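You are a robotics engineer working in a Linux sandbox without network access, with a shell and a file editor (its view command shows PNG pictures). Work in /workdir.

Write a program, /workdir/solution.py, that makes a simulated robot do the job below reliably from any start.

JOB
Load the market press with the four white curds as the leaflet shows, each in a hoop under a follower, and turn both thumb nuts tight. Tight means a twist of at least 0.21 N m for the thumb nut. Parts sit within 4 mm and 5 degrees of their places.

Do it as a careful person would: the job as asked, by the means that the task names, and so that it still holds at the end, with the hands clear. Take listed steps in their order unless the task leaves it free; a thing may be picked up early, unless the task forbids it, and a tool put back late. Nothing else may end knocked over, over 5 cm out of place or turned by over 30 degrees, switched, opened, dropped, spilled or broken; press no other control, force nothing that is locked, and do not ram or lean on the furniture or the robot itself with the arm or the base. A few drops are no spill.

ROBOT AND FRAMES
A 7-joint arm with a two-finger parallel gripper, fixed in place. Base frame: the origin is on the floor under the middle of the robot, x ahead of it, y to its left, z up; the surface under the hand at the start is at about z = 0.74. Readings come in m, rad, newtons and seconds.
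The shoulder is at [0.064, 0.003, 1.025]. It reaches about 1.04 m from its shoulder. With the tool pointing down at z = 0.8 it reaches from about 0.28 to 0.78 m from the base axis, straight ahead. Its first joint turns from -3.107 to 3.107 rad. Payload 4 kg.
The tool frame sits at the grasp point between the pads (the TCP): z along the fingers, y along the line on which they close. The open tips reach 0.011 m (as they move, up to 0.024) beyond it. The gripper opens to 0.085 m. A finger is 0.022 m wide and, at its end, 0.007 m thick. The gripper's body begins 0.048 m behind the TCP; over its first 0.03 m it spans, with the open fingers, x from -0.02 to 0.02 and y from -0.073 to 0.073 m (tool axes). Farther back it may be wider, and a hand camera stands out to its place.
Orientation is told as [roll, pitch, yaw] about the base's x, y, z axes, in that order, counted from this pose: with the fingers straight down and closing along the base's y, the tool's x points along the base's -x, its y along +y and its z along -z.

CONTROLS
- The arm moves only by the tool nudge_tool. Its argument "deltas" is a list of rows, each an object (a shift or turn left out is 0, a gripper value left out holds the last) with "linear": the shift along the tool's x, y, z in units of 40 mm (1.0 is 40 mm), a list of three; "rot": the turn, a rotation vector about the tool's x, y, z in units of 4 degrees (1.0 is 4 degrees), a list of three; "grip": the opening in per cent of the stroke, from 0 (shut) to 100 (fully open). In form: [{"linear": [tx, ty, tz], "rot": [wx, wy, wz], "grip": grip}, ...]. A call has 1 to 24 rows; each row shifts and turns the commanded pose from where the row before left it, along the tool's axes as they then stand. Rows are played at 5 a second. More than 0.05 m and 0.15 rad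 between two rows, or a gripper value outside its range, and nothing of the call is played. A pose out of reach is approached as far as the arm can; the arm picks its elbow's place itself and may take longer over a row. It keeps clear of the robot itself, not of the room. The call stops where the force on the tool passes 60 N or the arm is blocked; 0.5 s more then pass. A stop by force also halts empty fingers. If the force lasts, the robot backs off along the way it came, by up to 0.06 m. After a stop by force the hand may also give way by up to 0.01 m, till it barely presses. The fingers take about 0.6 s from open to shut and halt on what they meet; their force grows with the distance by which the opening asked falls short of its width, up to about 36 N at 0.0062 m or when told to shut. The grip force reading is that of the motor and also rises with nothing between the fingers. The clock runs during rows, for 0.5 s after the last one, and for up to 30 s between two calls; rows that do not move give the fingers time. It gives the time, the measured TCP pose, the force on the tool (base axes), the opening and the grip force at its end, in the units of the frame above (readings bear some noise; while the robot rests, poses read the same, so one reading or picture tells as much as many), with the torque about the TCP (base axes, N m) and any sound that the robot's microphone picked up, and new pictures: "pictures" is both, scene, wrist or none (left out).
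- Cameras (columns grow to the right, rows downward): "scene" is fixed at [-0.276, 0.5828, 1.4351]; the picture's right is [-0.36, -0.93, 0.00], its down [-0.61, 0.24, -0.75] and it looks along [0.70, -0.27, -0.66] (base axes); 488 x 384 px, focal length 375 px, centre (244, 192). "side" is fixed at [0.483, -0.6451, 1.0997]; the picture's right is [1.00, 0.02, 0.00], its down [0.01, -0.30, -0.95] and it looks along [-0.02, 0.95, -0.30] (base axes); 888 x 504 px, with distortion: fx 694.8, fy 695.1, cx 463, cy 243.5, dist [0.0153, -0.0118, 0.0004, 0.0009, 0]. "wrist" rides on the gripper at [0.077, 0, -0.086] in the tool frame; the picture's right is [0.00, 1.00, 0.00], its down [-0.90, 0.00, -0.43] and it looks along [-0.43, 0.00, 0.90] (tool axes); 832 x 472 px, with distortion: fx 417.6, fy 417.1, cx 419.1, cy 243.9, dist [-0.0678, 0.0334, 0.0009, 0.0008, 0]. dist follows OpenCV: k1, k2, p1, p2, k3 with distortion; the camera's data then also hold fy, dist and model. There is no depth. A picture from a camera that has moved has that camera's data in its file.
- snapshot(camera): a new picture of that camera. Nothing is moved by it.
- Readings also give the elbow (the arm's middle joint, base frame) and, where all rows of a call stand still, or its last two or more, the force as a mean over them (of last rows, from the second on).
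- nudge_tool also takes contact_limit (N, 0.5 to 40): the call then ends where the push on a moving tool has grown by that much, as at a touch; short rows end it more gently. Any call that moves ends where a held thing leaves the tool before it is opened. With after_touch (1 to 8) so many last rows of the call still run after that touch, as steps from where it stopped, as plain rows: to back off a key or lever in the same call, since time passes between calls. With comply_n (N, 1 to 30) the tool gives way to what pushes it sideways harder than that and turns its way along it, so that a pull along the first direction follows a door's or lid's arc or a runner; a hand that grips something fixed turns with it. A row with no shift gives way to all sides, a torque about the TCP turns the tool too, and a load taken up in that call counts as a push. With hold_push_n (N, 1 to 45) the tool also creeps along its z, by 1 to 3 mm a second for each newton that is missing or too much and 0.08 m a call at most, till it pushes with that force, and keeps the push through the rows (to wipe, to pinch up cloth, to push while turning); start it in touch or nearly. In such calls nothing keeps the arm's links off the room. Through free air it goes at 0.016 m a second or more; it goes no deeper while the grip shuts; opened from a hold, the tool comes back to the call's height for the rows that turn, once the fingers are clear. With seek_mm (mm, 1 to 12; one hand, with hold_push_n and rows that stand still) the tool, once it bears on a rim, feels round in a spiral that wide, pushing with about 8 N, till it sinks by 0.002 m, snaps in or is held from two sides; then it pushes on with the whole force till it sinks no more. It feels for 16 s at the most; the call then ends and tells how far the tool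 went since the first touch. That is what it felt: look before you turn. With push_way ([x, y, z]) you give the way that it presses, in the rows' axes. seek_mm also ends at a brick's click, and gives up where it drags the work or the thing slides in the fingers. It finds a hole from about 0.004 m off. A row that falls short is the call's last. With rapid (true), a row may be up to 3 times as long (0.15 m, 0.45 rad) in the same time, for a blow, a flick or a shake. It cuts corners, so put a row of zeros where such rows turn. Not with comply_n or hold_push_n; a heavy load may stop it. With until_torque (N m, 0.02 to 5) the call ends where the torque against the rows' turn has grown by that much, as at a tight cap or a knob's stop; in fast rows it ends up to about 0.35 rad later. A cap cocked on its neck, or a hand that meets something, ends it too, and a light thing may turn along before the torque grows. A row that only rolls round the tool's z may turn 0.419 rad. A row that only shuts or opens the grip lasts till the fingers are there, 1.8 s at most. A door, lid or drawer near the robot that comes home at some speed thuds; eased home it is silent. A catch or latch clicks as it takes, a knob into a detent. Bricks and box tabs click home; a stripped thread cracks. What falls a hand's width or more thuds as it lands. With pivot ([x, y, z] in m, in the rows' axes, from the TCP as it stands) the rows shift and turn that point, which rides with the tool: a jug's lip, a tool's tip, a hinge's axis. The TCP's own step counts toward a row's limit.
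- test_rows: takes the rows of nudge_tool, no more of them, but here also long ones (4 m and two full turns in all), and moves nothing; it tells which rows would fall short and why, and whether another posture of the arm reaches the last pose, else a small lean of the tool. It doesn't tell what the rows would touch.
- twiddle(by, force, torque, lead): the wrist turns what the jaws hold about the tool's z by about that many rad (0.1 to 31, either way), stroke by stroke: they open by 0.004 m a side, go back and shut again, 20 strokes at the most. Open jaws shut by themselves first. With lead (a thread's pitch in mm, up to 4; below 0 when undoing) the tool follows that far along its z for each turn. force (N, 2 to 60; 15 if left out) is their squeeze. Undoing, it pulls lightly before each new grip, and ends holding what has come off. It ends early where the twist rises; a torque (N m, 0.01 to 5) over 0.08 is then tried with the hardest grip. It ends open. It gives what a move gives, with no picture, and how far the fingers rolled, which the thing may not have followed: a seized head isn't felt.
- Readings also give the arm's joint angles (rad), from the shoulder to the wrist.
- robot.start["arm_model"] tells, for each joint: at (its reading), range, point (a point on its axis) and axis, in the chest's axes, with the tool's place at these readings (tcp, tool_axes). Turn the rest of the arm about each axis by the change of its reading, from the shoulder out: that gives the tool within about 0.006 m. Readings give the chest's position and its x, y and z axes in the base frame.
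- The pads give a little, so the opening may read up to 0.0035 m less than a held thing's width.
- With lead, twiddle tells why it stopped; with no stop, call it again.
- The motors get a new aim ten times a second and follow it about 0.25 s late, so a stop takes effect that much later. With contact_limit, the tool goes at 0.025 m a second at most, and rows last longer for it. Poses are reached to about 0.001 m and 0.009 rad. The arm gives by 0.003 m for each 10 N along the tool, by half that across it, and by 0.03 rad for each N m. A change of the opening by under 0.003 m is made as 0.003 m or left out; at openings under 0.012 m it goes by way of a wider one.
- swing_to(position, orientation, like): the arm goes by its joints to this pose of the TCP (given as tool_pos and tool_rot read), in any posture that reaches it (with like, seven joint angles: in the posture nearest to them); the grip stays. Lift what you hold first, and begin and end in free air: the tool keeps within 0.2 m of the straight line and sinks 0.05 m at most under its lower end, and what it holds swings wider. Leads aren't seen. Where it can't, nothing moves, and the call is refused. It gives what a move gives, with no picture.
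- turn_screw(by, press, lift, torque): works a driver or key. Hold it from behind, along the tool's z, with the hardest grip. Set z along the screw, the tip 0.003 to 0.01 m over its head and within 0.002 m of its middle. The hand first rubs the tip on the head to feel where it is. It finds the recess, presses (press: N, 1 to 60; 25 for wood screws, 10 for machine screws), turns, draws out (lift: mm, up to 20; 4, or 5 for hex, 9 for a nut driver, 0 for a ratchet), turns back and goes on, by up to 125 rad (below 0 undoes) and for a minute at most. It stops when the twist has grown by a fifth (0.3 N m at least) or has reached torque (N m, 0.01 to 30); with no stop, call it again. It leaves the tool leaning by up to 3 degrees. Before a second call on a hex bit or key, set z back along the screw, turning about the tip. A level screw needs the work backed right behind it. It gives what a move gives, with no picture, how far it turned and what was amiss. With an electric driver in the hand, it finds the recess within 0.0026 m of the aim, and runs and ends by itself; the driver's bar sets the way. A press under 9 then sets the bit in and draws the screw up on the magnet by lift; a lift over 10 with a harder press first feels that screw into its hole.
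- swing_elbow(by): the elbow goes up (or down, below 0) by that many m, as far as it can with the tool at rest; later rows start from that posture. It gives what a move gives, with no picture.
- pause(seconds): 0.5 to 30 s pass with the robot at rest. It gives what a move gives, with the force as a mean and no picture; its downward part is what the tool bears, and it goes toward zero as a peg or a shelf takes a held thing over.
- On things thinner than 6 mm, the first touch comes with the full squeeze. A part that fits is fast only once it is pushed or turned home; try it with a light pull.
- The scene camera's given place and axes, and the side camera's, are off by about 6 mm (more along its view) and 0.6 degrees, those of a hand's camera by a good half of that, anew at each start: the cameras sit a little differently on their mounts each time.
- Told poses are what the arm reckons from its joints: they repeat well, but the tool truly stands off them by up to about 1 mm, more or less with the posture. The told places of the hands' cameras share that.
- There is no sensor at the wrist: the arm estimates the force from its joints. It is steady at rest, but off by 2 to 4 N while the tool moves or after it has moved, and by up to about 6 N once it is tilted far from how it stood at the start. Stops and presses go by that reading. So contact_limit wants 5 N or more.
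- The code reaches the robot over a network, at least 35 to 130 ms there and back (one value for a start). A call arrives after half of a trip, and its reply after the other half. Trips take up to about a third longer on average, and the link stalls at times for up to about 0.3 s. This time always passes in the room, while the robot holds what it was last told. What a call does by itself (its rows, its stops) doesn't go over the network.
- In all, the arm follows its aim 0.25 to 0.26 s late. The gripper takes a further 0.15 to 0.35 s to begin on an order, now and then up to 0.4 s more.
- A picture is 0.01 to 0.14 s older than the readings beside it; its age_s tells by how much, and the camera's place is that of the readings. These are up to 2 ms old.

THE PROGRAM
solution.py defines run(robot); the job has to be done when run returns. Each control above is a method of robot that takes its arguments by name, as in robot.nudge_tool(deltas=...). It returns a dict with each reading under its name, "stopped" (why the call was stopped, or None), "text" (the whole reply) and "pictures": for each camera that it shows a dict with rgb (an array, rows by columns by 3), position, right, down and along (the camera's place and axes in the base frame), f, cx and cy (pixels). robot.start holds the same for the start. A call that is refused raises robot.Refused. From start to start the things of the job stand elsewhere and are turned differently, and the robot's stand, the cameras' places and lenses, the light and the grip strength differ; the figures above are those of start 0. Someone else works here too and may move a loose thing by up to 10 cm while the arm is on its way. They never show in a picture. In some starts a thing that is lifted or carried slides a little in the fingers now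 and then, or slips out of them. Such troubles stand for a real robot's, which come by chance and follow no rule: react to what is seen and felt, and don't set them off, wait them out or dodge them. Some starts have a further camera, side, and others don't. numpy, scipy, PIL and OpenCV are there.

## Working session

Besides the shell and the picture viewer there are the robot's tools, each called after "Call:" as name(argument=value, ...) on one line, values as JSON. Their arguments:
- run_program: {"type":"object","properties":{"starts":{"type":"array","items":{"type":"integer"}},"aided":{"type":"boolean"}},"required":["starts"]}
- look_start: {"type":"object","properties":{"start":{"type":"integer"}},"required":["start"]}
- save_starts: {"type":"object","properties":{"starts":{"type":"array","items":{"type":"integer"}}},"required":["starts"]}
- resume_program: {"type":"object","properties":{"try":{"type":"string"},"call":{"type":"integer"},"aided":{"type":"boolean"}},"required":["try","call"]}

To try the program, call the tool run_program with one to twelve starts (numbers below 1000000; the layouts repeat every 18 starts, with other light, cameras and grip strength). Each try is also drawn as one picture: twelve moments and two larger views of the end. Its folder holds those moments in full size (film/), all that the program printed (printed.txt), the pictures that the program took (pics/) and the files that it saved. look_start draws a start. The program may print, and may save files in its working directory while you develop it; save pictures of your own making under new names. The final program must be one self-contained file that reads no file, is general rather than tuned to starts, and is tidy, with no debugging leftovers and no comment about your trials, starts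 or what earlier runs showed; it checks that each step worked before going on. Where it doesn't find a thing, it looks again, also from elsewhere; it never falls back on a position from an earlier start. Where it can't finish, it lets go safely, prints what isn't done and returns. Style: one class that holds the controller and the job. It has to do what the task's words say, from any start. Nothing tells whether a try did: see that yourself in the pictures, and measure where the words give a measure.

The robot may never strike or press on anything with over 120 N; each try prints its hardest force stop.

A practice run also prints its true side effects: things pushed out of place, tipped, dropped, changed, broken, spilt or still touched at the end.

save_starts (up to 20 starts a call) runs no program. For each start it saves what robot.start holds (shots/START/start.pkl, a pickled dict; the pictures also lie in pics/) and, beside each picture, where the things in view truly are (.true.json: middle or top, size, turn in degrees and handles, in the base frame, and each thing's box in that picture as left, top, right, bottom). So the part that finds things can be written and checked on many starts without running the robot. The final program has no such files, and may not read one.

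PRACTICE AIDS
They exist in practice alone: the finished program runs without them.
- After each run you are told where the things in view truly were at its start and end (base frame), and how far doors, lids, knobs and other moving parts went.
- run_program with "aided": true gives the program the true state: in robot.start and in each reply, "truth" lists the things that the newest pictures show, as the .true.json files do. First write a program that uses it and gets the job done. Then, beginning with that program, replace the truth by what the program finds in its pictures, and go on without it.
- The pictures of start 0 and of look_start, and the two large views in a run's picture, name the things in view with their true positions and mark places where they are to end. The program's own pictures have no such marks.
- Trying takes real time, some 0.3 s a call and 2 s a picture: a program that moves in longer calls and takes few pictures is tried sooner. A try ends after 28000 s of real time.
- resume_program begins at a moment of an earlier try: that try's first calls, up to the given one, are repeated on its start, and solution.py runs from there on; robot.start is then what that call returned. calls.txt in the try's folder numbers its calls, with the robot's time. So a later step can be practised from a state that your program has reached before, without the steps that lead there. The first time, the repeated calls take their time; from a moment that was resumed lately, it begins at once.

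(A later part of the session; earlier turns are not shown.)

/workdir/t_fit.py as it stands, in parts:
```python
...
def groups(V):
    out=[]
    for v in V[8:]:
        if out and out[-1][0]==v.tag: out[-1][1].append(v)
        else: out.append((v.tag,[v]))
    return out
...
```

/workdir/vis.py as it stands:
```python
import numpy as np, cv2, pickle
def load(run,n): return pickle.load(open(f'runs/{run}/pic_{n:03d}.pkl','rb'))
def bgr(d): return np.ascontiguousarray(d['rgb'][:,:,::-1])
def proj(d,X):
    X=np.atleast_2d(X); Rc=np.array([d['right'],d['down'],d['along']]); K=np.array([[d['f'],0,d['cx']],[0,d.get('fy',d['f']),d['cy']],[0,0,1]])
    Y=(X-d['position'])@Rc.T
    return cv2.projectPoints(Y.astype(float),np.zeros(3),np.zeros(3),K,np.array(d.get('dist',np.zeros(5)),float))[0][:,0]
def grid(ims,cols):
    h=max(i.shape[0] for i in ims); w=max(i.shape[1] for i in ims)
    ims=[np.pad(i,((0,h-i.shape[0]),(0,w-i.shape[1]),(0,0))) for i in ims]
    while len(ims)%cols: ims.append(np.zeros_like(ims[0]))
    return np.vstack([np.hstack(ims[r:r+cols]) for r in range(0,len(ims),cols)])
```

```bash
cd /workdir; cat > td.py <<'E'
import glob,re,sys,numpy as np
def parse(l):
    out={}
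    for name,x,y,z,t in re.findall(r'(\w+) (-?[\d.]+),(-?[\d.]+),(\d+)/(\d+)',l):
        x,y,z=float(x),float(y),int(z); out[name[:2]+('U' if z>840 else 'L')+('' if name[:2] in('pl','ba') else '+' if x>0 else '-')]=(x,y,z,int(t))
    return out
for f in sorted(glob.glob(f'runs/{sys.argv[1]}_start*/log.txt')):
    L=open(f).read().splitlines(); base=None; out=[]; 
    for l in L:
        m=re.search(r'turned ([\d.]+) ',l)
        if m and 'BREAK' not in l: a=float(m.group(1))
        m=re.search(r'\] nut \[\s*([-\d.]+)\s+([-\d.]+)\s+([-\d.]+)',l)
        if m: z=float(m.group(3))-950; new=True
        if 'BREAK' in l: out.append('\n     B z%.1f '%z+re.sub(r' \(.*','',l.split('BREAK')[1]))
        if 'TRUE' in l and 'failed' not in l:
            p=parse(l); tag=l.split()[3]; s=np.array([float(x) for x in re.search(r'\[([\d.]+), (-?[\d.]+), ',l).groups()])*1000
            if base is None:
                base,s0=p,s; out.append(' '.join('%s %.0f,%.0f'%(k,v[0]-np.sign(v[0])*42,v[1]) for k,v in p.items() if k[:2]=='cu')+'\n   '); continue
            d={k:np.hypot(p[k][0]-base[k][0],p[k][1]-base[k][1]) for k in p if k in base and k[:2] in('fo','cu')}; k=max(d,key=d.get)
            tl=max(v[3] for v in p.values())
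            if tag=='step':
                out.append(('| z%.1f '%z if new else '')+'%.0f(%.0f)'%(a,d[k])); new=False
            elif tag!='down': out.append('[%s %s %.1f t%d s%.0f]'%(tag,k,d[k],tl,np.linalg.norm(s-s0)))
    if out: print(f.split('/')[1],' '.join(out))
E
python3 td.py 027
```

```text
027_start35 cuL- 0,0 cuL+ 0,-0 cuU- 0,-0 cuU+ 1,2
    | z5.7 15(0) 14(0) 5(1) 15(1) 16(1) | z5.3 12(1) 16(1) 14(1) 15(1) 15(1) | z4.9 15(1) 15(1) 15(1) 15(1) 15(1) | z4.7 15(1) 13(1) 0(1) 28(1) | z4.3 13(1) 30(2) 2(1) | z4.3 13(1) 0(1) 5(1) | z3.9 15(2) 2(2) 30(2) | z4.3 1(2) 1(2) [tight foU- 2.0 t0 s0] [wait40 foU- 2.0 t0 s0] 
     B z4.5  base -0.09 plateau 0.30 thirds [0.11, 0.3, 0.31] turned 1.0 [break foU- 2.0 t0 s0] 
     B z3.8  base -0.05 plateau 0.21 thirds [0.29, 0.15, 0.27] turned 1.8 [break foU- 2.0 t0 s0] [wait40 foU- 2.0 t0 s0]
027_start38 cuL- -1,1 cuL+ 0,-0 cuU- -1,-1 cuU+ 0,0
    | z5.5 5(1) 15(1) 27(1) 28(1) | z5.3 24(1) 13(1) 0(1) 30(1) | z5.1 2(1) 28(1) [tight cuL- 1.0 t0 s0] [wait40 cuL- 1.0 t0 s0] 
     B z5.2  base -0.09 plateau 0.19 thirds [0.11, 0.16, 0.23] turned 5.8 [break cuU- 2.0 t0 s0] 
     B z5.1  base -0.09 plateau 0.30 thirds [0.08, 0.34, 0.27] turned 29.3 [break cuU- 3.0 t0 s0] [wait40 cuU- 3.0 t0 s0]
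027_start54 cuL- 2,-2 cuL+ -1,-2 cuU- -0,-1 cuU+ 1,0
    | z6.1 30(3) 0(3) | z6.0 0(2) 29(2) | z6.1 0(2) 30(2) [tight foU+ 2.0 t0 s1] [wait40 foU+ 2.0 t0 s1] 
     B z5.7  base -0.03 plateau 0.10 thirds [0.11, 0.15, 0.05] turned 29.3 [break foU+ 2.0 t0 s1] 
     B z6.1  base 0.04 plateau 0.17 thirds [0.07, 0.12, 0.21] turned 0.4 [break foU+ 2.0 t0 s1] [wait40 foU+ 2.0 t0 s1]
027_start59 cuL- 1,4 cuL+ -2,1 cuU- -1,0 cuU+ -0,1
    | z5.3 13(1) 15(1) 30(1) 1(1) | z5.4 15(1) 0(1) 15(1) 16(1) 13(1) | z4.9 29(1) 1(1) | z5.1 30(1) 30(1) | z5.2 0(1) 1(1) [tight cuU+ 1.1 t0 s0] [wait40 cuU+ 1.1 t0 s0] 
     B z5.2  base 0.08 plateau 0.22 thirds [0.07, 0.05, 0.4] turned 29.1 [break cuU+ 1.1 t0 s0] 
     B z5.1  base 0.10 plateau 0.14 thirds [0.08, -0.05, 0.33] turned 29.6 [break cuU+ 1.1 t0 s0] [wait40 cuU+ 1.1 t0 s0]
027_start62 cuL- 0,1 cuL+ -0,1 cuU- -0,1 cuU+ 0,3
    | z5.2 10(1) 14(1) 15(1) 16(1) 13(2) | z5.3 14(2) 14(3) 15(3) 2(2) 24(2) | z4.7 1(3) 28(3) | z4.9 21(4) 1(4) 0(4) | z4.4 17(4) 0(5) 30(6) | z4.5 11(9) 10(10) 30(10) 2(11) [tight cuU+ 10.5 t2 s5] [wait40 cuU+ 11.4 t3 s6] 
     B z5.0  base -0.01 plateau 0.20 thirds [-0.06, 0.05, 0.36] turned 12.7 [break cuU+ 12.3 t3 s6] 
     B z5.0  base 0.01 plateau 0.16 thirds [0.11, 0.26, 0.07] turned 15.4 [break cuU+ 13.2 t3 s6] [wait40 cuU+ 14.3 t4 s7]
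027_start76 cuL- 0,1 cuL+ -2,-1 cuU- -0,-3 cuU+ -0,-0
    | z5.0 15(3) 15(3) 15(3) 30(3) 28(3) | z5.2 29(3) 4(3) | z4.9 0(3) 0(3) [tight cuU- 3.0 t0 s0] [wait40 cuU- 3.0 t0 s0] 
     B z5.3  base 0.03 plateau 0.20 thirds [0.21, -0.05, 0.45] turned 1.2 [break cuU- 3.2 t0 s1] 
     B z5.0  base -0.05 plateau 0.20 thirds [0.5, 0.26, 0.14] turned 29.9 [break cuU- 3.2 t0 s1]
027_start77 cuL- 1,1 cuL+ -0,-0 cuU- -0,-1 cuU+ 1,-0
    | z5.2 8(1) 0(1) 8(1) 20(1) 1(1) | z5.6 20(1) 30(1) 28(1) | z5.3 14(1) 15(1) 2(1) 30(1) | z5.5 0(1) 18(1) 30(1) 8(1) 29(1) | z5.4 30(1) 0(1) | z5.5 30(1) 30(1) | z4.9 30(1) 0(1) [tight foU- 1.0 t180 s0] [wait40 foU- 1.0 t180 s0] 
     B z5.5  base 0.23 plateau 0.10 thirds [0.28, 0.07, 0.12] turned 0.6 [break foU- 1.0 t180 s0] 
     B z4.8  base 0.18 plateau 0.23 thirds [0.5, 0.33, 0.13] turned 0.7 [break foU+ 1.0 t180 s0] [wait40 foU+ 1.0 t180 s0]
027_start78 cuL- 1,-2 cuL+ -1,1 cuU- 1,1 cuU+ 3,0
    | z5.6 16(1) 14(0) 17(0) 15(1) 14(2) | z6.1 15(2) 15(2) 15(2) 13(2) 24(2) | z5.3 14(2) 0(2) 23(2) 15(2) 14(2) | z5.0 15(2) 22(2) 0(2) 1(2) | z4.8 1(2) 30(2) | z5.0 4(2) 2(2) [tight foL- 2.3 t2 s2] [wait40 foL- 2.3 t2 s2] 
     B z4.7  base 0.03 plateau 0.17 thirds [0.02, 0.19, 0.15] turned 27.6 [break foL- 3.6 t3 s2] 
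     B z5.1  base -0.01 plateau 0.17 thirds [0.11, 0.06, 0.28] turned 18.1 [break foL- 4.5 t4 s2] [wait40 foL- 4.5 t4 s2]
```

```bash
cd /workdir; python3 - <<'E'
import glob,re,numpy as np,cv2
ims=[]
for f in sorted(glob.glob('runs/027_start*/log.txt')):
    for l in open(f):
        if 'BREAK' in l:
            base=float(l.split()[4]); t=np.array([float(x) for x in l.split('[')[-1].strip(' ]\n').split()])-base
            txt=f.split('/')[1][9:]+' t'+l.split('turned')[1].split('[')[0]
            im=np.full((200,400,3),255,np.uint8); Y=lambda v:int(140-v*200)
            for v in (0,0.2,0.4,0.6): cv2.line(im,(0,Y(v)),(400,Y(v)),(200,200,200) if v else (0,0,0))
            s=np.convolve(t,np.ones(3)/3,'same')
            for i,v in enumerate(t): cv2.circle(im,(10+15*i,Y(v)),2,(0,0,255),-1)
            cv2.polylines(im,[np.array([(10+15*i,Y(v)) for i,v in enumerate(s)][1:-1])],False,(255,0,0))
            cv2.putText(im,txt,(3,195),0,0.45,(0,0,0)); cv2.rectangle(im,(0,0),(399,199),(0,0,0)); ims.append(im)
from vis import grid
cv2.imwrite('v/a.png',grid(ims,4))
E
```

```text
(no output)
```

View /workdir/v/a.png

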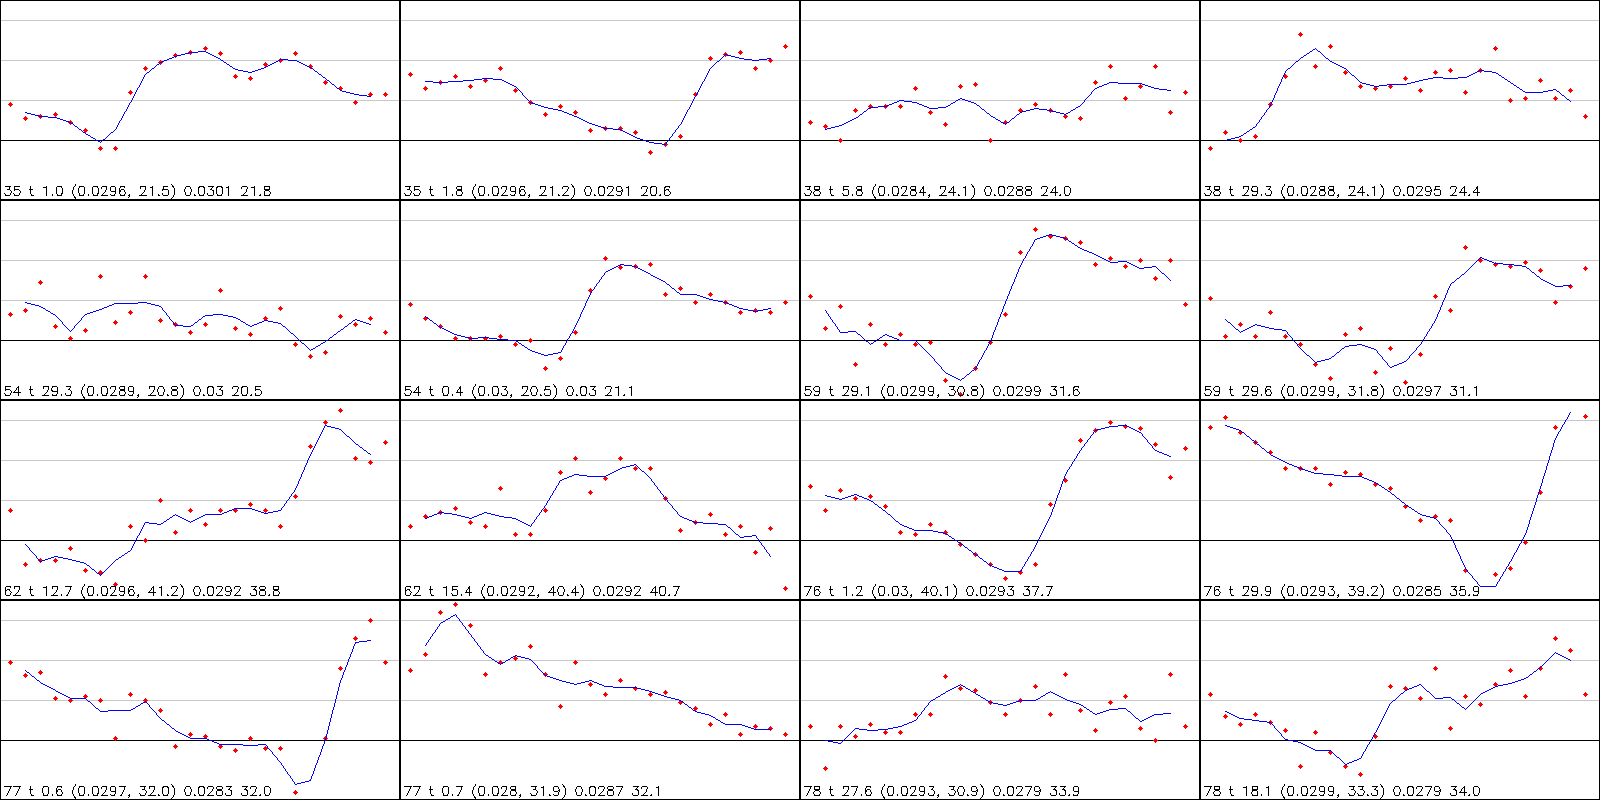

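```bash
cd /workdir; python3 - <<'E'
import glob,re,numpy as np
for f in sorted(glob.glob('runs/02[67]_start*/log.txt')):
    L=open(f).read().splitlines(); Z=[]
    for l in L:
        if 'TRUE tight' in l: break
        m=re.search(r'\] nut \[\s*([-\d.]+)\s+([-\d.]+)\s+([-\d.]+)',l)
        if m: Z.append([float(x) for x in m.groups()])
    if not Z: continue
    Z=np.array(Z); a=np.linalg.norm(Z[:,:2]-Z[0,:2],axis=1)<50
    print(f.split('/')[1],' || '.join(' '.join('%.1f'%(z-950) for z in Z[k,2])+'  d=%.1f'%(Z[k,2][0]-Z[k,2][-2:].mean()) for k in (~a,a)))
E
```

```text
026_start33 12.8 9.6 6.6 5.5 5.5  d=7.3 || 12.6 9.2 6.2 5.5 5.7  d=7.0
026_start35 12.1 9.0 5.8 5.2 4.5 4.4  d=7.7 || 12.3 9.4 6.2 5.7 5.6 5.5  d=6.8
026_start56 12.7 9.2 6.1 5.7 5.4  d=7.2 || 13.2 9.6 6.5 5.7  d=7.1
026_start57 13.2 9.5 6.9 5.8 5.7 5.6  d=7.5 || 13.2 10.3 7.0 5.8 6.2  d=7.2
026_start59 12.0 8.9 5.6 5.2 4.6 4.7  d=7.4 || 12.6 9.7 6.1 5.8 5.0 4.9  d=7.6
026_start62 12.8 9.4 6.5 5.7 4.8 4.6  d=8.0 || 12.3 10.1 7.0 5.4 5.1 4.8  d=7.4
026_start63 12.9 9.7 6.4 5.3 5.7 5.3  d=7.4 || 12.3 8.8 6.0 5.6 5.3  d=6.9
026_start66 12.9 10.1 6.5 5.6 5.1 5.3  d=7.7 || 12.5 8.9 6.4 5.1 5.3  d=7.3
026_start71 13.0 9.7 6.7 6.5 5.9  d=6.8 || 13.2 10.0 7.3 5.6 5.8  d=7.4
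027_start35 11.5 8.0 5.7 4.9 4.3 3.9  d=7.4 || 11.7 8.4 5.3 4.7 4.3 4.3  d=7.4
027_start38 12.6 9.3 6.1 5.5 5.1  d=7.3 || 13.0 9.8 6.8 5.3  d=6.9
027_start54 13.6 10.2 7.1 6.1 6.1  d=7.5 || 12.9 9.7 6.8 6.0  d=6.5
027_start59 12.4 8.9 5.7 5.3 4.9 5.2  d=7.3 || 12.4 9.4 6.4 5.4 5.1  d=7.2
027_start62 12.5 9.7 6.1 5.2 4.7 4.4  d=8.0 || 12.1 9.2 5.7 5.3 4.9 4.5  d=7.4
027_start76 12.3 9.0 5.9 5.0 4.9  d=7.3 || 12.9 9.9 6.9 5.2  d=6.8
027_start77 12.3 9.3 5.9 5.2 5.3 5.4 4.9  d=7.2 || 13.0 9.6 6.3 5.6 5.5 5.5  d=7.5
027_start78 12.3 9.0 5.9 5.6 5.3 4.8  d=7.3 || 12.5 9.5 6.5 6.1 5.0 5.0  d=7.5
```

```bash
cd /workdir; ls; wc -l src/*
```

```text
base.py
build.py
build_keep.py
cal0.py
chk.py
cl.py
cl2.py
crop.py
dev.py
e_27.py
e_curd.py
e_grip.py
e_hunt.py
e_hunt2.py
e_mix.py
e_nut.py
e_nut2.py
e_nut3.py
e_rep.py
ed.py
gather.py
hs.py
hs2.py
hunt.npy
lg.py
lv.py
meas.py
mem.log
pics
runs
sh2.py
shots
show.py
sl.py
sl2.py
solution.py
src
src_026
src_bak_0700
src_bak_0850
src_bak_1100
start0
t_a.py
t_ang.py
t_ba.py
t_ba2.py
t_bare.py
t_c2.py
t_cal.py
t_cr.py
t_cu.py
t_cu2.py
t_dent.py
t_dz.py
t_dz2.py
t_fit.py
t_fl.py
t_fs.py
t_gd.py
t_gd2.py
t_geom.py
t_id.py
t_ih.py
t_job.py
t_ln.py
t_nut.py
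t_pl.py
t_plan.py
t_q.py
t_re.py
t_rod.py
t_scan.py
t_st.py
t_st2.py
t_st3.py
t_sy.py
t_tr.py
t_un.py
t_v.py
td.py
tg.py
truth.py
tv.py
v
vis.py
zc.py
zp.py
   23 src/00_head.py
  127 src/10_geom.py
  171 src/20_view.py
  185 src/30_shapes.py
  330 src/40_fit.py
  175 src/50_plan.py
  654 src/60_job.py
 1665 total
```

```bash
cd /workdir; cat src/60_job*
```

```text
# ---------------------------------------------------------------- the job

class MarketPress:
    """Moves the arm, keeps track of the things on the table, and builds the press step by step.

    A step that goes wrong raises RuntimeError; the hand then gets clear and the step is tried anew.
    """

    def __init__(self, robot):
        self.robot, self.arm = robot, measure_arm(robot.start)
        self.camera = Record(correction=(np.zeros(3), np.eye(3)), table=np.ones(3), margin=41)
        self.steps, self.built, self.loose = leaflet_steps(), [], []
        self.stand = self.leaflet = self.held = None
        self.taken, self.catches, self.grip_rate = False, 0, 4000.0
        self.overview, self.vantages = [], itertools.cycle(VANTAGES)
        self.note(robot.start)
        self.aim = self.pose

    # ------------------------------------------------------------ moving and looking

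    def note(self, reply):
        self.reply, self.gap = reply, reply["finger_gap"]
        self.pose = np.array(reply["tool_pos"]), Rotation.from_euler("xyz", reply["tool_rot"]).as_matrix() @ TOOL_DOWN

    def follow(self, poses, **options):
        """Goes through the poses and tells whether the last one was reached."""
        for first in range(0, len(poses), 24):
            rows = []
            for pose in poses[first:first + 24]:
                shift, turn = compose(invert(self.aim), pose)
                rows.append({"linear": (shift / 0.04).tolist(), "rot": (np.degrees(spin_of(turn)) / 4).tolist()})
                self.aim = pose
            self.note(self.robot.nudge_tool(deltas=rows, **options))
            astray = (np.linalg.norm(self.pose[0] - self.aim[0]) > 0.008
                      or np.linalg.norm(spin_of(self.pose[1] @ self.aim[1].T)) > 0.05)
            if self.reply["stopped"] or astray:
                self.say("halt", self.reply["stopped"], self.change(self.pose, self.aim), self.reply["ft_force"], self.gap)  #D
                self.aim = self.pose
                if self.held and "left the tool" in (self.reply["stopped"] or ""):
                    raise RuntimeError(f"the {self.held.shape.name} slipped in the fingers")
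                return False
        return True

    def move(self, poses, **options):
        if not self.follow(poses, **options):
            raise RuntimeError(f"the arm did not get through ({self.reply['stopped'] or 'out of reach'})")

    def feel(self, goal, step=0.005, limit=8):
        """Goes straight to the goal, slowly, and stops at a touch; tells whether the way was free."""
        return self.follow(straight(self.aim, goal, step), contact_limit=limit)

    def grip(self, opening, rest=2):
        """Sets the opening, rests for so many rows, and learns how the squeeze grows with the opening asked."""
        self.note(self.robot.nudge_tool(deltas=[{"grip": float(np.clip(100 * opening / STROKE, 0, 100))}] + [{}] * rest))
        self.say("grip", round(opening, 4), self.gap, self.reply["grasp_force"])  #D
        if 5 < self.reply["grasp_force"] < 20 and self.gap - opening > 0.002:
            self.grip_rate = self.reply["grasp_force"] / (self.gap - opening)

    def swing(self, goal):
        """Goes to the goal by the joints, which also brings the elbow up; tells whether there was a way."""
        turn = Rotation.from_matrix(goal[1] @ TOOL_DOWN).as_euler("xyz")
        try:
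            self.note(self.robot.swing_to(position=goal[0].tolist(), orientation=turn.tolist(),
                                          like=posture(self.arm, goal).tolist()))
        except self.robot.Refused:
            self.say("swing refused")  #D
            return False
        self.aim = self.pose
        return True

    def roll(self, angle, step=0.22, **options):
        """Rolls the hand clockwise, as seen from above."""
        count = int(abs(angle) / step) + 1
        self.move([(self.aim[0], self.aim[1] @ spin(angle * share * UP)) for share in np.arange(1, count + 1) / count],
                  **options)

    def travel(self, goal):
        """Goes up, over everything, and down to the goal."""
        points = skins([thing for thing in (self.stand, self.leaflet) if thing]) if self.stand else np.zeros((0, 3))
        for height in SAFE_HEIGHT + np.array([0, 0.03, 0.06, 0.1]):
            start, end = raised(self.arm, self.aim, height), raised(self.arm, goal, height)
            cruise = arc(self.arm, start, end)
            if min(self.room(tool, points) for tool in cruise) > 0.02:
                break
        self.move(straight(self.aim, start) + cruise + straight(end, goal))

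    def room(self, tool, points):
        """How near the hand and what it holds come to the points."""
        room = distance(tool, hand_boxes(self.gap), points)
        if self.held:
            half = self.held.shape.half
            room = min(room, distance(compose(tool, self.held.grip), np.array([[-half, half]]), points))
        return room

    def snap(self):
        self.note(self.robot.pause(seconds=0.5))
        return self.robot.snapshot(camera="wrist")["pictures"]["wrist"]

    def look(self):
        """A view from where the hand is; later moves count from the pose that it tells."""
        view = make_view(self.snap(), self.gap, self.camera)
        self.aim = view.tool
        return view

    def gaze(self, target, side, yaw=0.0, height=SAFE_HEIGHT):
        """A pose from which the camera sees the target clear of the fingers, so far to one side of the picture."""
        heading, radius = to_polar(self.arm, (target, TOOL_DOWN))[:2]
        for lean in np.arange(0, 0.8, 0.1):
            rot = from_polar(self.arm, [heading, radius, 0, yaw, 0, lean * np.sign(0.45 - radius)])[1]
            sight, eye = rot @ (-0.33, side, 1), rot @ CAMERA_PLACE
            pose = target - eye + sight * (height + eye[2] - target[2]) / sight[2], rot
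            if leeway(self.arm, pose) > 0.1:
                break
        return raised(self.arm, pose, height)

    def look_from(self, pose):
        self.travel(pose)
        return self.look()

    # ------------------------------------------------------------ finding things

    def overview_poses(self):
        """Poses that show the whole table between them; from one call to the next they differ."""
        aside, radius, lean = next(self.vantages)
        headings = [-0.6, 0.05, 0.7, 1.35][::1 if to_polar(self.arm, self.aim)[0] < 0.4 else -1]
        return [from_polar(self.arm, [heading + aside, radius, 1.17, 0, 0, lean]) for heading in headings]

    def survey(self):
        """Looks over the whole table and round the stand, and learns from it how the camera sits."""
        def views_from(poses):
            for pose in poses:
                self.travel(pose)
                shots.append((self.snap(), self.gap))
            return [make_view(*shot, self.camera) for shot in shots]

        shots, poses = [], self.overview_poses()
        self.move(straight(self.aim, shifted(self.aim, (1.1 - self.aim[0][2]) * UP)))
        if not any(self.swing(pose) for pose in poses):
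            self.roll(self.reply["joint angles"][6])
        self.camera.table = table_colour(views_from(poses))
        stand = white_thing(views_from([]), STAND)
        self.camera.correction = camera_correction(
            views_from(self.gaze(stand.pose[0] + 0.08 * UP, 0, yaw, 1.1) for yaw in (-1.9, -0.6, 0.6, 1.9)))
        self.camera.margin = 7
        self.overview = views_from([])
        self.stand, self.leaflet = stand, white_thing(self.overview, LEAFLET)
        self.check_stand(self.overview[4:])
        self.update(self.overview, self.stand.pose[0], 0.7)

    def check_stand(self, views):
        """Measures the stand anew by its rods and its tray. If it is gone, seeks it and raises RuntimeError."""
        pose, score = fit_stand([covered(view, self.built + self.in_hand(view)) for view in views], self.stand.pose)
        self.say("stand", self.change(pose, self.stand.pose), round(score, 2))  #D
        if score > 0.55:
            return self.shift_stand(pose)
        views = [self.look_from(pose) for pose in self.overview_poses()]
        pose, score = fit_stand(views, white_thing(views, STAND).pose)
        self.say("sought", self.change(pose, self.stand.pose), round(score, 2), round(support(views, STAND, self.stand.pose), 2))  #D
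        if score > support(views, STAND, self.stand.pose) + 0.15:
            self.shift_stand(twin(STAND, pose, self.stand.pose[1]))
        raise RuntimeError("the stand had to be sought anew")

    def shift_stand(self, pose):
        """Takes this as the stand's pose; what is built on the stand goes along."""
        change = compose(pose, invert(self.stand.pose))
        for thing in self.built + [self.stand]:
            thing.pose = compose(change, thing.pose)

    def in_hand(self, view):
        return [Record(shape=self.held.shape, pose=compose(view.tool, self.held.grip))] if self.held else []

    def update(self, views, middle, radius):
        """Replaces what is known of the loose parts within radius of middle by what the views show."""
        found = [thing for thing in scan(views, middle, radius)
                 if not any(overlap(part, thing) for part in self.built)]
        for thing in found:
            thing.tried = sum((other.tried for other in self.loose if apart(other.pose, thing.pose)[0] < 0.01), [])
        self.loose = found + [thing for thing in self.loose if np.linalg.norm((thing.pose[0] - middle)[:2]) > radius - 0.01
                              and not any(overlap(other, thing) for other in found)]
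        self.show(found)  #D

    def obstacles(self, besides=None):
        return skins([thing for thing in self.loose + self.built + [self.stand, self.leaflet] if thing is not besides])

    def look_round(self):
        """Looks over the whole table anew."""
        self.update([self.look_from(pose) for pose in self.overview_poses()], self.stand.pose[0], 0.7)

    def look_at(self, target):
        """Two views of the target from above."""
        poses = sorted((self.gaze(target, side) for side in (-0.33, 0.33)),
                       key=lambda pose: np.linalg.norm(pose[0] - self.aim[0]))
        self.travel(poses[0])
        if abs(self.reply["joint angles"][2]) > 0.25 and not self.held:
            self.swing(poses[0])
        return [self.look(), self.look_from(poses[1])]

    def find(self, step):
        """The loose part that is easiest to use for this step as it lies now, and two views that show it."""
        def effort(thing):
            grasp = self.grasp_for(step, thing, self.overview, thing.tried)
            return (grasp.cost if grasp else 20) + 60 * max(0.7 - thing.score, 0) + 2 * len(thing.tried)

        for _ in range(5):
            known = [thing for thing in self.loose if thing.shape is step.shape]
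            if not known:
                self.look_round()
                continue
            guess = (min(known, key=effort) if known[1:] else known[0]).pose[0]
            views = self.look_at(guess)
            self.update(views, guess, 0.15)
            for thing in self.loose:
                if thing.shape is step.shape and np.linalg.norm(thing.pose[0] - guess) < 0.03:
                    return thing, views
        raise RuntimeError(f"no {step.shape.name} was found")

    # ------------------------------------------------------------ picking up

    def seat(self, step):
        """Where the step's part belongs, going by the part or the rods that guide it."""
        pose = compose(self.stand.pose, (step.place, np.eye(3)))
        if step.guide is None:
            return pose
        guide, aside = self.built[step.guide].pose, step.place - self.steps[step.guide].place
        along = guide[1][:, 0] * np.sign(guide[1][:, 0] @ pose[1][:, 0])
        return np.r_[(guide[0] + aside[0] * along)[:2], pose[0][2]], pose[1]

    def release_for(self, step, hold, besides=None):
        return plan_release(self.arm, step.shape, hold, self.seat(step), TABLE + step.mouth, self.obstacles(besides))

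    def grasp_for(self, step, thing, views, failed):
        """The best grasp, counting what it costs to put the part in place with it, or else to take it anew."""
        costs = {}

        def onward(hold):
            if id(hold) not in costs:
                release = self.release_for(step, hold, thing)
                costs[id(hold)] = release.cost if release else 4.0
            return costs[id(hold)]

        return plan_grasp(self.arm, thing, self.obstacles(thing), floor_map(views, thing.pose[0]), onward, failed)

    def approach(self, step, thing, views):
        """Brings the open hand close to the thing and looks at it from there; gives the grasp."""
        shape, far, failed = thing.shape, views, thing.tried
        for agreement in (0.07, 0.09, 0.13):
            grasp = self.grasp_for(step, thing, far, failed)
            if grasp is None:
                raise RuntimeError(f"the hand does not get at the {shape.name}")
            thing.tried = failed + [grasp.tool]
            self.say("grasp", shape.name, round(grasp.cost, 2), round(grasp.room, 4), grasp.opening, to_polar(self.arm, grasp.tool), grasp.hold[0], spin_of(TOOL_DOWN @ grasp.hold[1]))  #D
            self.travel(grasp.start)
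            self.grip(grasp.opening)
            views = [self.look()] + views
            seen = identify(views, shape, thing.pose[0], yaw_of(thing.pose[1]), thing.pose)
            pose, planned = twin(shape, seen.pose, thing.pose[1]), thing.pose
            self.say("close", self.change(pose, thing.pose), round(seen.score, 2), round(support(views[:1], shape, pose), 2))  #D
            if support(views[:1], shape, pose) < 0.45 or apart(pose, planned)[0] > 0.012:
                raise RuntimeError(f"the {shape.name} is not where it was")
            thing.pose = pose
            if apart(pose, planned)[1] < agreement:
                change = compose(pose, invert(planned))
                grasp.tool, grasp.start, grasp.frame = (compose(change, old)
                                                        for old in (grasp.tool, grasp.start, grasp.frame))
                return grasp
        raise RuntimeError(f"the {shape.name} could not be made out")

    def pick(self, step, thing, views):
        """Takes the thing, which the views show, and lifts it."""
        shape = step.shape
        grasp = self.approach(step, thing, views)
        self.move(straight(self.aim, grasp.start))
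        if not self.feel(grasp.tool):
            raise RuntimeError(f"the hand met something on its way to the {shape.name}")
        view = self.look()
        pose = fit([view], shape, grasp.frame, (0.003, 0.003, 0.001, 0.02, 0.02, 0.02), (20, 12, 8, 5, 3, 3))
        self.say("between", self.change(pose, grasp.frame), round(support([view], shape, pose), 2))  #D
        if support([view], shape, pose) < 0.4 or apart(pose, grasp.frame)[0] > 0.004:
            raise RuntimeError(f"the {shape.name} is not between the fingers")
< truncated lines 282-350 >
...release.tool))  #D
        if step.guide is None:
            over = shifted(release.tool, (SAFE_HEIGHT - release.tool[0][2]) * UP)
            ahead = 0.0 if shape is NUT else 0.04 - 0.05 * (self.catches % 3)
            spots = [compose(over, (np.array([ahead, side, -0.02]), np.eye(3))) for side in (-0.12, 0.12)]
            views = [self.look_from(raised(self.arm, spot, SAFE_HEIGHT)) for spot in spots]
        else:
            views = self.look_at(self.seat(step)[0])
        for rise in (0.02, 0.008, 0.008, 0.008, 0.008):
            self.check_grip(views[-1])
            self.check_guide(step, views)
            tool = self.tool_for(step, release)
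            bottom = self.seat(step)[0][2] + release.drop - shape.half[2] - HUB * (shape is NUT)
            hover = shifted(tool, (TABLE + step.mouth + rise - bottom) * UP)
            self.say("error", self.change(hover, self.aim))  #D
            if apart(hover, self.aim)[0] < 0.002 and apart(hover, self.aim)[1] < 0.03:
                self.move(straight(self.aim, hover))
                return tool
            over = raised(self.arm, hover, self.aim[0][2])
            if rise > 0.01:
                self.travel(over)
            self.move(straight(self.aim, over) + straight(over, hover, 0.03))
            views.append(self.look())
        raise RuntimeError(f"the {shape.name} could not be lined up")

    def tool_for(self, step, release):
        """The tool pose, next to the planned one, that has the part as it is now held upright over its seat.

        A part that keeps catching is tried a little to one side and another.
        """
        seat = twin(step.shape, self.seat(step), release.tool[1] @ self.held.grip[1])
        aside = spin(2.4 * self.catches * UP)[:, 0] * (0.001 if self.catches > 1 else 0)
        return compose(shifted(seat, release.drop * UP + aside), invert(self.held.grip))

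    def let_go(self):
        """Opens the fingers a little and draws the hand up."""
        width, self.held = 2 * self.held.shape.half[1], None
        self.grip(width + 0.012)
        self.rise()

    def rise(self):
        """Draws the open hand up from round a part."""
        clear = shifted(self.aim, 0.02 * UP)
        self.move(straight(self.aim, clear, 0.01) + straight(clear, raised(self.arm, clear, clear[0][2] + 0.02), 0.01))

    def thread(self):
        """Lowers a plank or the bar just past the tips of the rods, and sees that both holes have taken them."""
        shape = self.held.shape
        self.feel(shifted(self.aim, -0.017 * UP))
        view = self.look()
        self.check_grip(view)
        holes = carry(compose(view.tool, self.held.grip), np.array([(x, 0, -shape.half[2]) for x in (-ROD, ROD)]))
        self.say("thread", (holes[:, 2] - TABLE - ROD_TOP) * 1000)  #D
        if holes[:, 2].max() > TABLE + ROD_TOP - 0.004:
            self.catches += 1
            raise RuntimeError(f"the {shape.name} caught on the tip of a rod")

    def put(self, step):
        """Lowers the held part onto its seat and lets go of it."""
        shape = step.shape
        release = self.release_for(step, invert(self.held.grip))
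        if release is None:
            self.set_aside()
            raise RuntimeError(f"the {shape.name} had to be set down for a new hold")
        tool = self.line_up(step, release)
        if not shape.is_round:
            self.thread()
        free = self.feel(tool)
        self.say("lowered", free, self.change(self.pose, tool), self.reply["ft_force"])  #D
        view = self.look()
        self.check_grip(view, jolted=False)
        miss = compose(view.tool, self.held.grip)[0] - self.seat(step)[0] - release.drop * UP
        self.say("miss", miss * 1000)  #D
        if miss[2] > 0.0035:
            self.catches += 1
            raise RuntimeError(f"the {shape.name} caught on its way down")
        if not shape.is_round and np.linalg.norm(miss[:2]) > 0.0007:
            self.feel(shifted(self.aim, -miss * (1, 1, 0)))
        self.let_go()
        if not self.accept(step, [self.look(), self.look_from(raised(self.arm, self.aim, SAFE_HEIGHT))]):
            raise RuntimeError(f"the {shape.name} does not sit in its place")

    def accept(self, step, views):
        """Counts the step as done if the views show its part in its place."""
        seat, inside = self.seat(step), step.shape is CURD
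        model = CURD_TOP if inside else step.shape
        others = [thing for thing in self.built + [self.stand] if not (inside and thing is self.built[step.guide])]
        views = [covered(view, others) for view in views]
        pose = fit(views, model, seat, (0.005, 0.005, 0.003, 0.1, 0.1, 0.05), (8, 5, 3, 3))
        score, (shift, turn) = support(views, model, pose), apart(twin(model, pose, seat[1]), seat)
        self.say("placed", self.change(pose, seat), round(score, 2))  #D
        if score < (0.62 if inside else 0.48) or shift > 0.004 or turn > 0.085:
            return False
        self.built.append(Record(shape=step.shape, pose=(np.r_[pose[0][:2], seat[0][2]], seat[1])))
        self.taken, self.catches = False, 0
        return True

    def stray(self, step, views):
        """The step's part if it has come to rest on the press a little off its seat, else None."""
        seat, views = self.seat(step), [covered(view, self.built + [self.stand]) for view in views]
        rises = np.arange(0.003, step.mouth - step.place[2] + step.shape.half[2] + 0.008, 0.008)
        best = max((refine(views, step.shape, shifted(seat, offset), (10, 7, 5, 3, 3))
                    for rise in rises for offset in ring(0.004, rise, 5)), key=lambda thing: thing.score)
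        self.say("stray", self.change(best.pose, seat), round(best.score, 2))  #D
        return best if best.score > 0.6 else None

    def set_aside(self):
        """Sets the held part down on a free spot of the table, or else where it was taken from.

        It is set as nearly upright as the hand can; from a small lean it rights itself.
        """
        shape, points, hold = self.held.shape, self.obstacles(), invert(self.held.grip)
        spots = free_spots(self.overview, shape, points, self.aim[0])
        choices = [(tipped(shape, hold, lean), spots) for lean in np.radians([0, 15, 30, 60, 90][:5 if shape.is_round else 1])]
        for hold, seats in choices + [(hold, [self.held.origin])]:
            best = None
            for seat in seats:
                release = plan_release(self.arm, shape, hold, seat, None, points)
                if release and (best is None or release.cost < best.cost):
                    best, place = release, seat
                if best and best.cost < 0.5:
                    break
            if best:
                self.say("aside", place[0], to_polar(self.arm, best.tool), np.degrees(tilt_of(best.tool[1] @ self.held.grip[1])))  #D
                self.travel(shifted(best.tool, 0.04 * UP))
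                self.feel(best.tool)
                self.let_go()
                self.loose.append(Record(shape=shape, pose=place, score=1.0, tried=[]))
                self.taken = False
                return
        raise RuntimeError(f"there is no room to set the {shape.name} down")

    # ------------------------------------------------------------ the thumb nuts

    def round_nut(self, nut, yaw):
        """The tool's pose on the nut's axis, with the fingertips beside its head."""
        polar = to_polar(self.arm, (nut.pose[0] + NUT_HOLD * UP, TOOL_DOWN))
        return from_polar(self.arm, [*polar[:3], yaw, 0, 0])

    def centre_on(self, nut):
        """Measures the nut from two sides and brings the open hand round it, ready for a stroke."""
        tool = self.round_nut(nut, 0.2)
        if abs(self.reply["joint angles"][2]) > 0.6:
            self.travel(raised(self.arm, tool, SAFE_HEIGHT + 0.04))
            self.swing(self.aim)
        if apart(self.aim, tool)[0] < 0.01:
            self.move(arc(self.arm, self.aim, tool))
        else:
            self.travel(shifted(tool, 0.022 * UP))
            self.grip(NUT_OPEN)
            if not self.feel(tool):
                raise RuntimeError("the hand met something on its way to the thumb nut")
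        views = [self.look()]
        self.move(arc(self.arm, self.aim, self.round_nut(nut, SWEEP / 2)))
        views.append(self.look())
        pose = fit(views, NUT, nut.pose, (0.003, 0.003, 0.005, 0.003, 0.003, 0.01), (20, 12, 8, 5, 3, 3))
        self.say("nut", pose[0] * 1000, self.change(pose, nut.pose), round(support(views, NUT, pose), 2), self.reply["joint angles"])  #D
        if support(views, NUT, pose) < 0.4:
            raise RuntimeError("the thumb nut is not on its rod")
        nut.pose = pose
        tool = self.round_nut(nut, SWEEP / 2)
        for _ in range(2):
            self.say("centre", self.change(self.aim, tool))  #D
            if np.linalg.norm((self.aim[0] - tool[0])[:2]) < 0.0007:
                break
            self.move(straight(self.aim, tool))
            self.look()

    def pinch_nut(self, force):
        self.grip(2 * NUT.half[1] - 0.0015 - force / self.grip_rate)
        if not self.gripping(NUT) or self.reply["grasp_force"] < 3:
            raise RuntimeError("the fingers did not shut on the thumb nut")

    def run_down(self, nut):
        """Starts a nut on its thread and turns it down until it is just short of the bar."""
        bar = next(part for part in self.built if part.shape is BAR)
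        lowest = bar.pose[0][2] + BAR.half[2] + HUB + NUT.half[2] + 0.0005
        loose = TABLE + self.steps[-1].place[2] - 0.0015
        for _ in range(8):
            self.centre_on(nut)
            height = nut.pose[0][2]
            left = 2 * np.pi * (height - lowest) / PITCH
            strokes = min(int(np.ceil(left / SWEEP)), 4)
            for stroke in range(strokes):
                if stroke:
                    self.roll(-min(left / strokes, SWEEP))
                pressed = height > loose and stroke == 0
                self.pinch_nut(20 if pressed else 12)
                self.roll(min(left / strokes, SWEEP), **({"step": 0.14, "hold_push_n": 5} if pressed else {}))
                self.grip(NUT_OPEN)
            if left < 4 * SWEEP:
                return self.rise()
        raise RuntimeError("the thumb nut does not go down its thread")

    def twist(self, nut):
        """Turns a nut on with a firm grip, an eighth of a turn at a time; tells for each whether the nut stayed.

        A nut stays only when it is so tight that the fingers slip over its corners, which takes some 0.4 N m.
        """
        self.centre_on(nut)
        self.pinch_nut(FIRM)
        angle, stayed = head_angle(self.look(), nut.pose), []
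        while len(stayed) < 5 and stayed[-2:] != [True, True]:
            self.roll(np.pi / 4)
            before, angle = angle, head_angle(self.look(), nut.pose)
            stayed.append(abs(wrap(12 * (angle - before))) < 12 * 0.1)
            self.say("turned", np.round(np.degrees(before - angle) % 30, 1), self.reply["ft_torque"][2], self.gap, self.reply["grasp_force"])  #D
        self.grip(NUT_OPEN)
        self.rise()
        return stayed

    def tighten(self):
        """Runs both nuts down, then tightens them in turns, so that the bar stays level, until both stay tight."""
        nuts, tight = self.built[-2:], 0
        for nut in nuts[::-1]:
            self.insist(3, self.run_down, nut)
        for nut in nuts * 10:
            stayed = self.insist(3, self.twist, nut)
            tight = tight + 1 if all(stayed[-2:]) else 0
            if tight >= (3 if all(stayed) else 5):
                return
        raise RuntimeError("the thumb nuts keep turning")

    # ------------------------------------------------------------ the whole job

    def get_clear(self):
        """Takes the hand up from where a step broke off, with the part if it still has it."""
        if self.held:
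            self.check_grip(self.look())
        elif self.aim[0][2] < SAFE_HEIGHT - 0.03:
            if len(self.built) == len(self.steps):
                self.grip(NUT_OPEN)
            self.move(straight(self.aim, shifted(self.aim, -0.05 * self.aim[1][:, 2]), 0.015))
        self.move(straight(self.aim, raised(self.arm, self.aim, SAFE_HEIGHT), 0.02))

    def insist(self, attempts, work, *arguments):
        """Does the work; after a mishap the hand gets clear and begins it anew."""
        for attempt in range(attempts):
            try:
                if attempt:
                    self.get_clear()
                return work(*arguments)
            except (RuntimeError, self.robot.Refused) as mishap:
                self.say("MISHAP", mishap)  #D
                if attempt == attempts - 1:
                    raise
                print(f"Trying again: {mishap}.")

    def build(self, step):
        """Gets one part into its place, also one that is in the hand already or has left it."""
        if self.taken and not self.held:
            views = self.look_at(self.seat(step)[0])
            if self.accept(step, views):
                return
            stray = self.stray(step, views)
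            if stray:
                self.pick(step, stray, views)
            else:
                self.look_round()
                self.taken = False
        if not self.held:
            self.pick(step, *self.find(step))
        self.put(step)

    def inspect(self):
        """Looks over the table a last time, which also takes the hand clear: no part may have left the press."""
        self.look_round()
        for thing in self.loose:
            if thing.score > 0.8:
                raise RuntimeError(f"a {thing.shape.name} lies outside the press")

    def withdraw(self):
        """Sets down what the hand holds and takes the hand up."""
        self.get_clear()
        if self.held:
            self.set_aside()
            self.get_clear()

    def run(self):
        tight = False
        try:
            if not self.stand:  #D
                self.insist(3, self.survey)  #D
            self.insist(3, self.survey)  #F
            for step in self.steps:  #F
            for step in self.steps[len(self.built):]:  #D
                self.mark()  #D
                self.insist(10, self.build, step)
            self.mark()  #D
            self.tighten()
            tight = True
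            self.mark()  #D
            self.insist(2, self.inspect)
            print("The press is loaded and both thumb nuts are tight.")
        except (RuntimeError, ValueError, self.robot.Refused) as reason:
            self.say("GAVE UP", traceback.format_exc())  #D
            left = [f"put in a {step.shape.name}" for step in self.steps[len(self.built):]]
            left += [] if tight else ["tighten the thumb nuts"]
            print(f"Stopped: {reason}. Not done: {', '.join(left) or 'pass the last check'}.")
            with contextlib.suppress(RuntimeError, self.robot.Refused):
                self.insist(3, self.withdraw)


def run(robot):
    MarketPress(robot).run()
```

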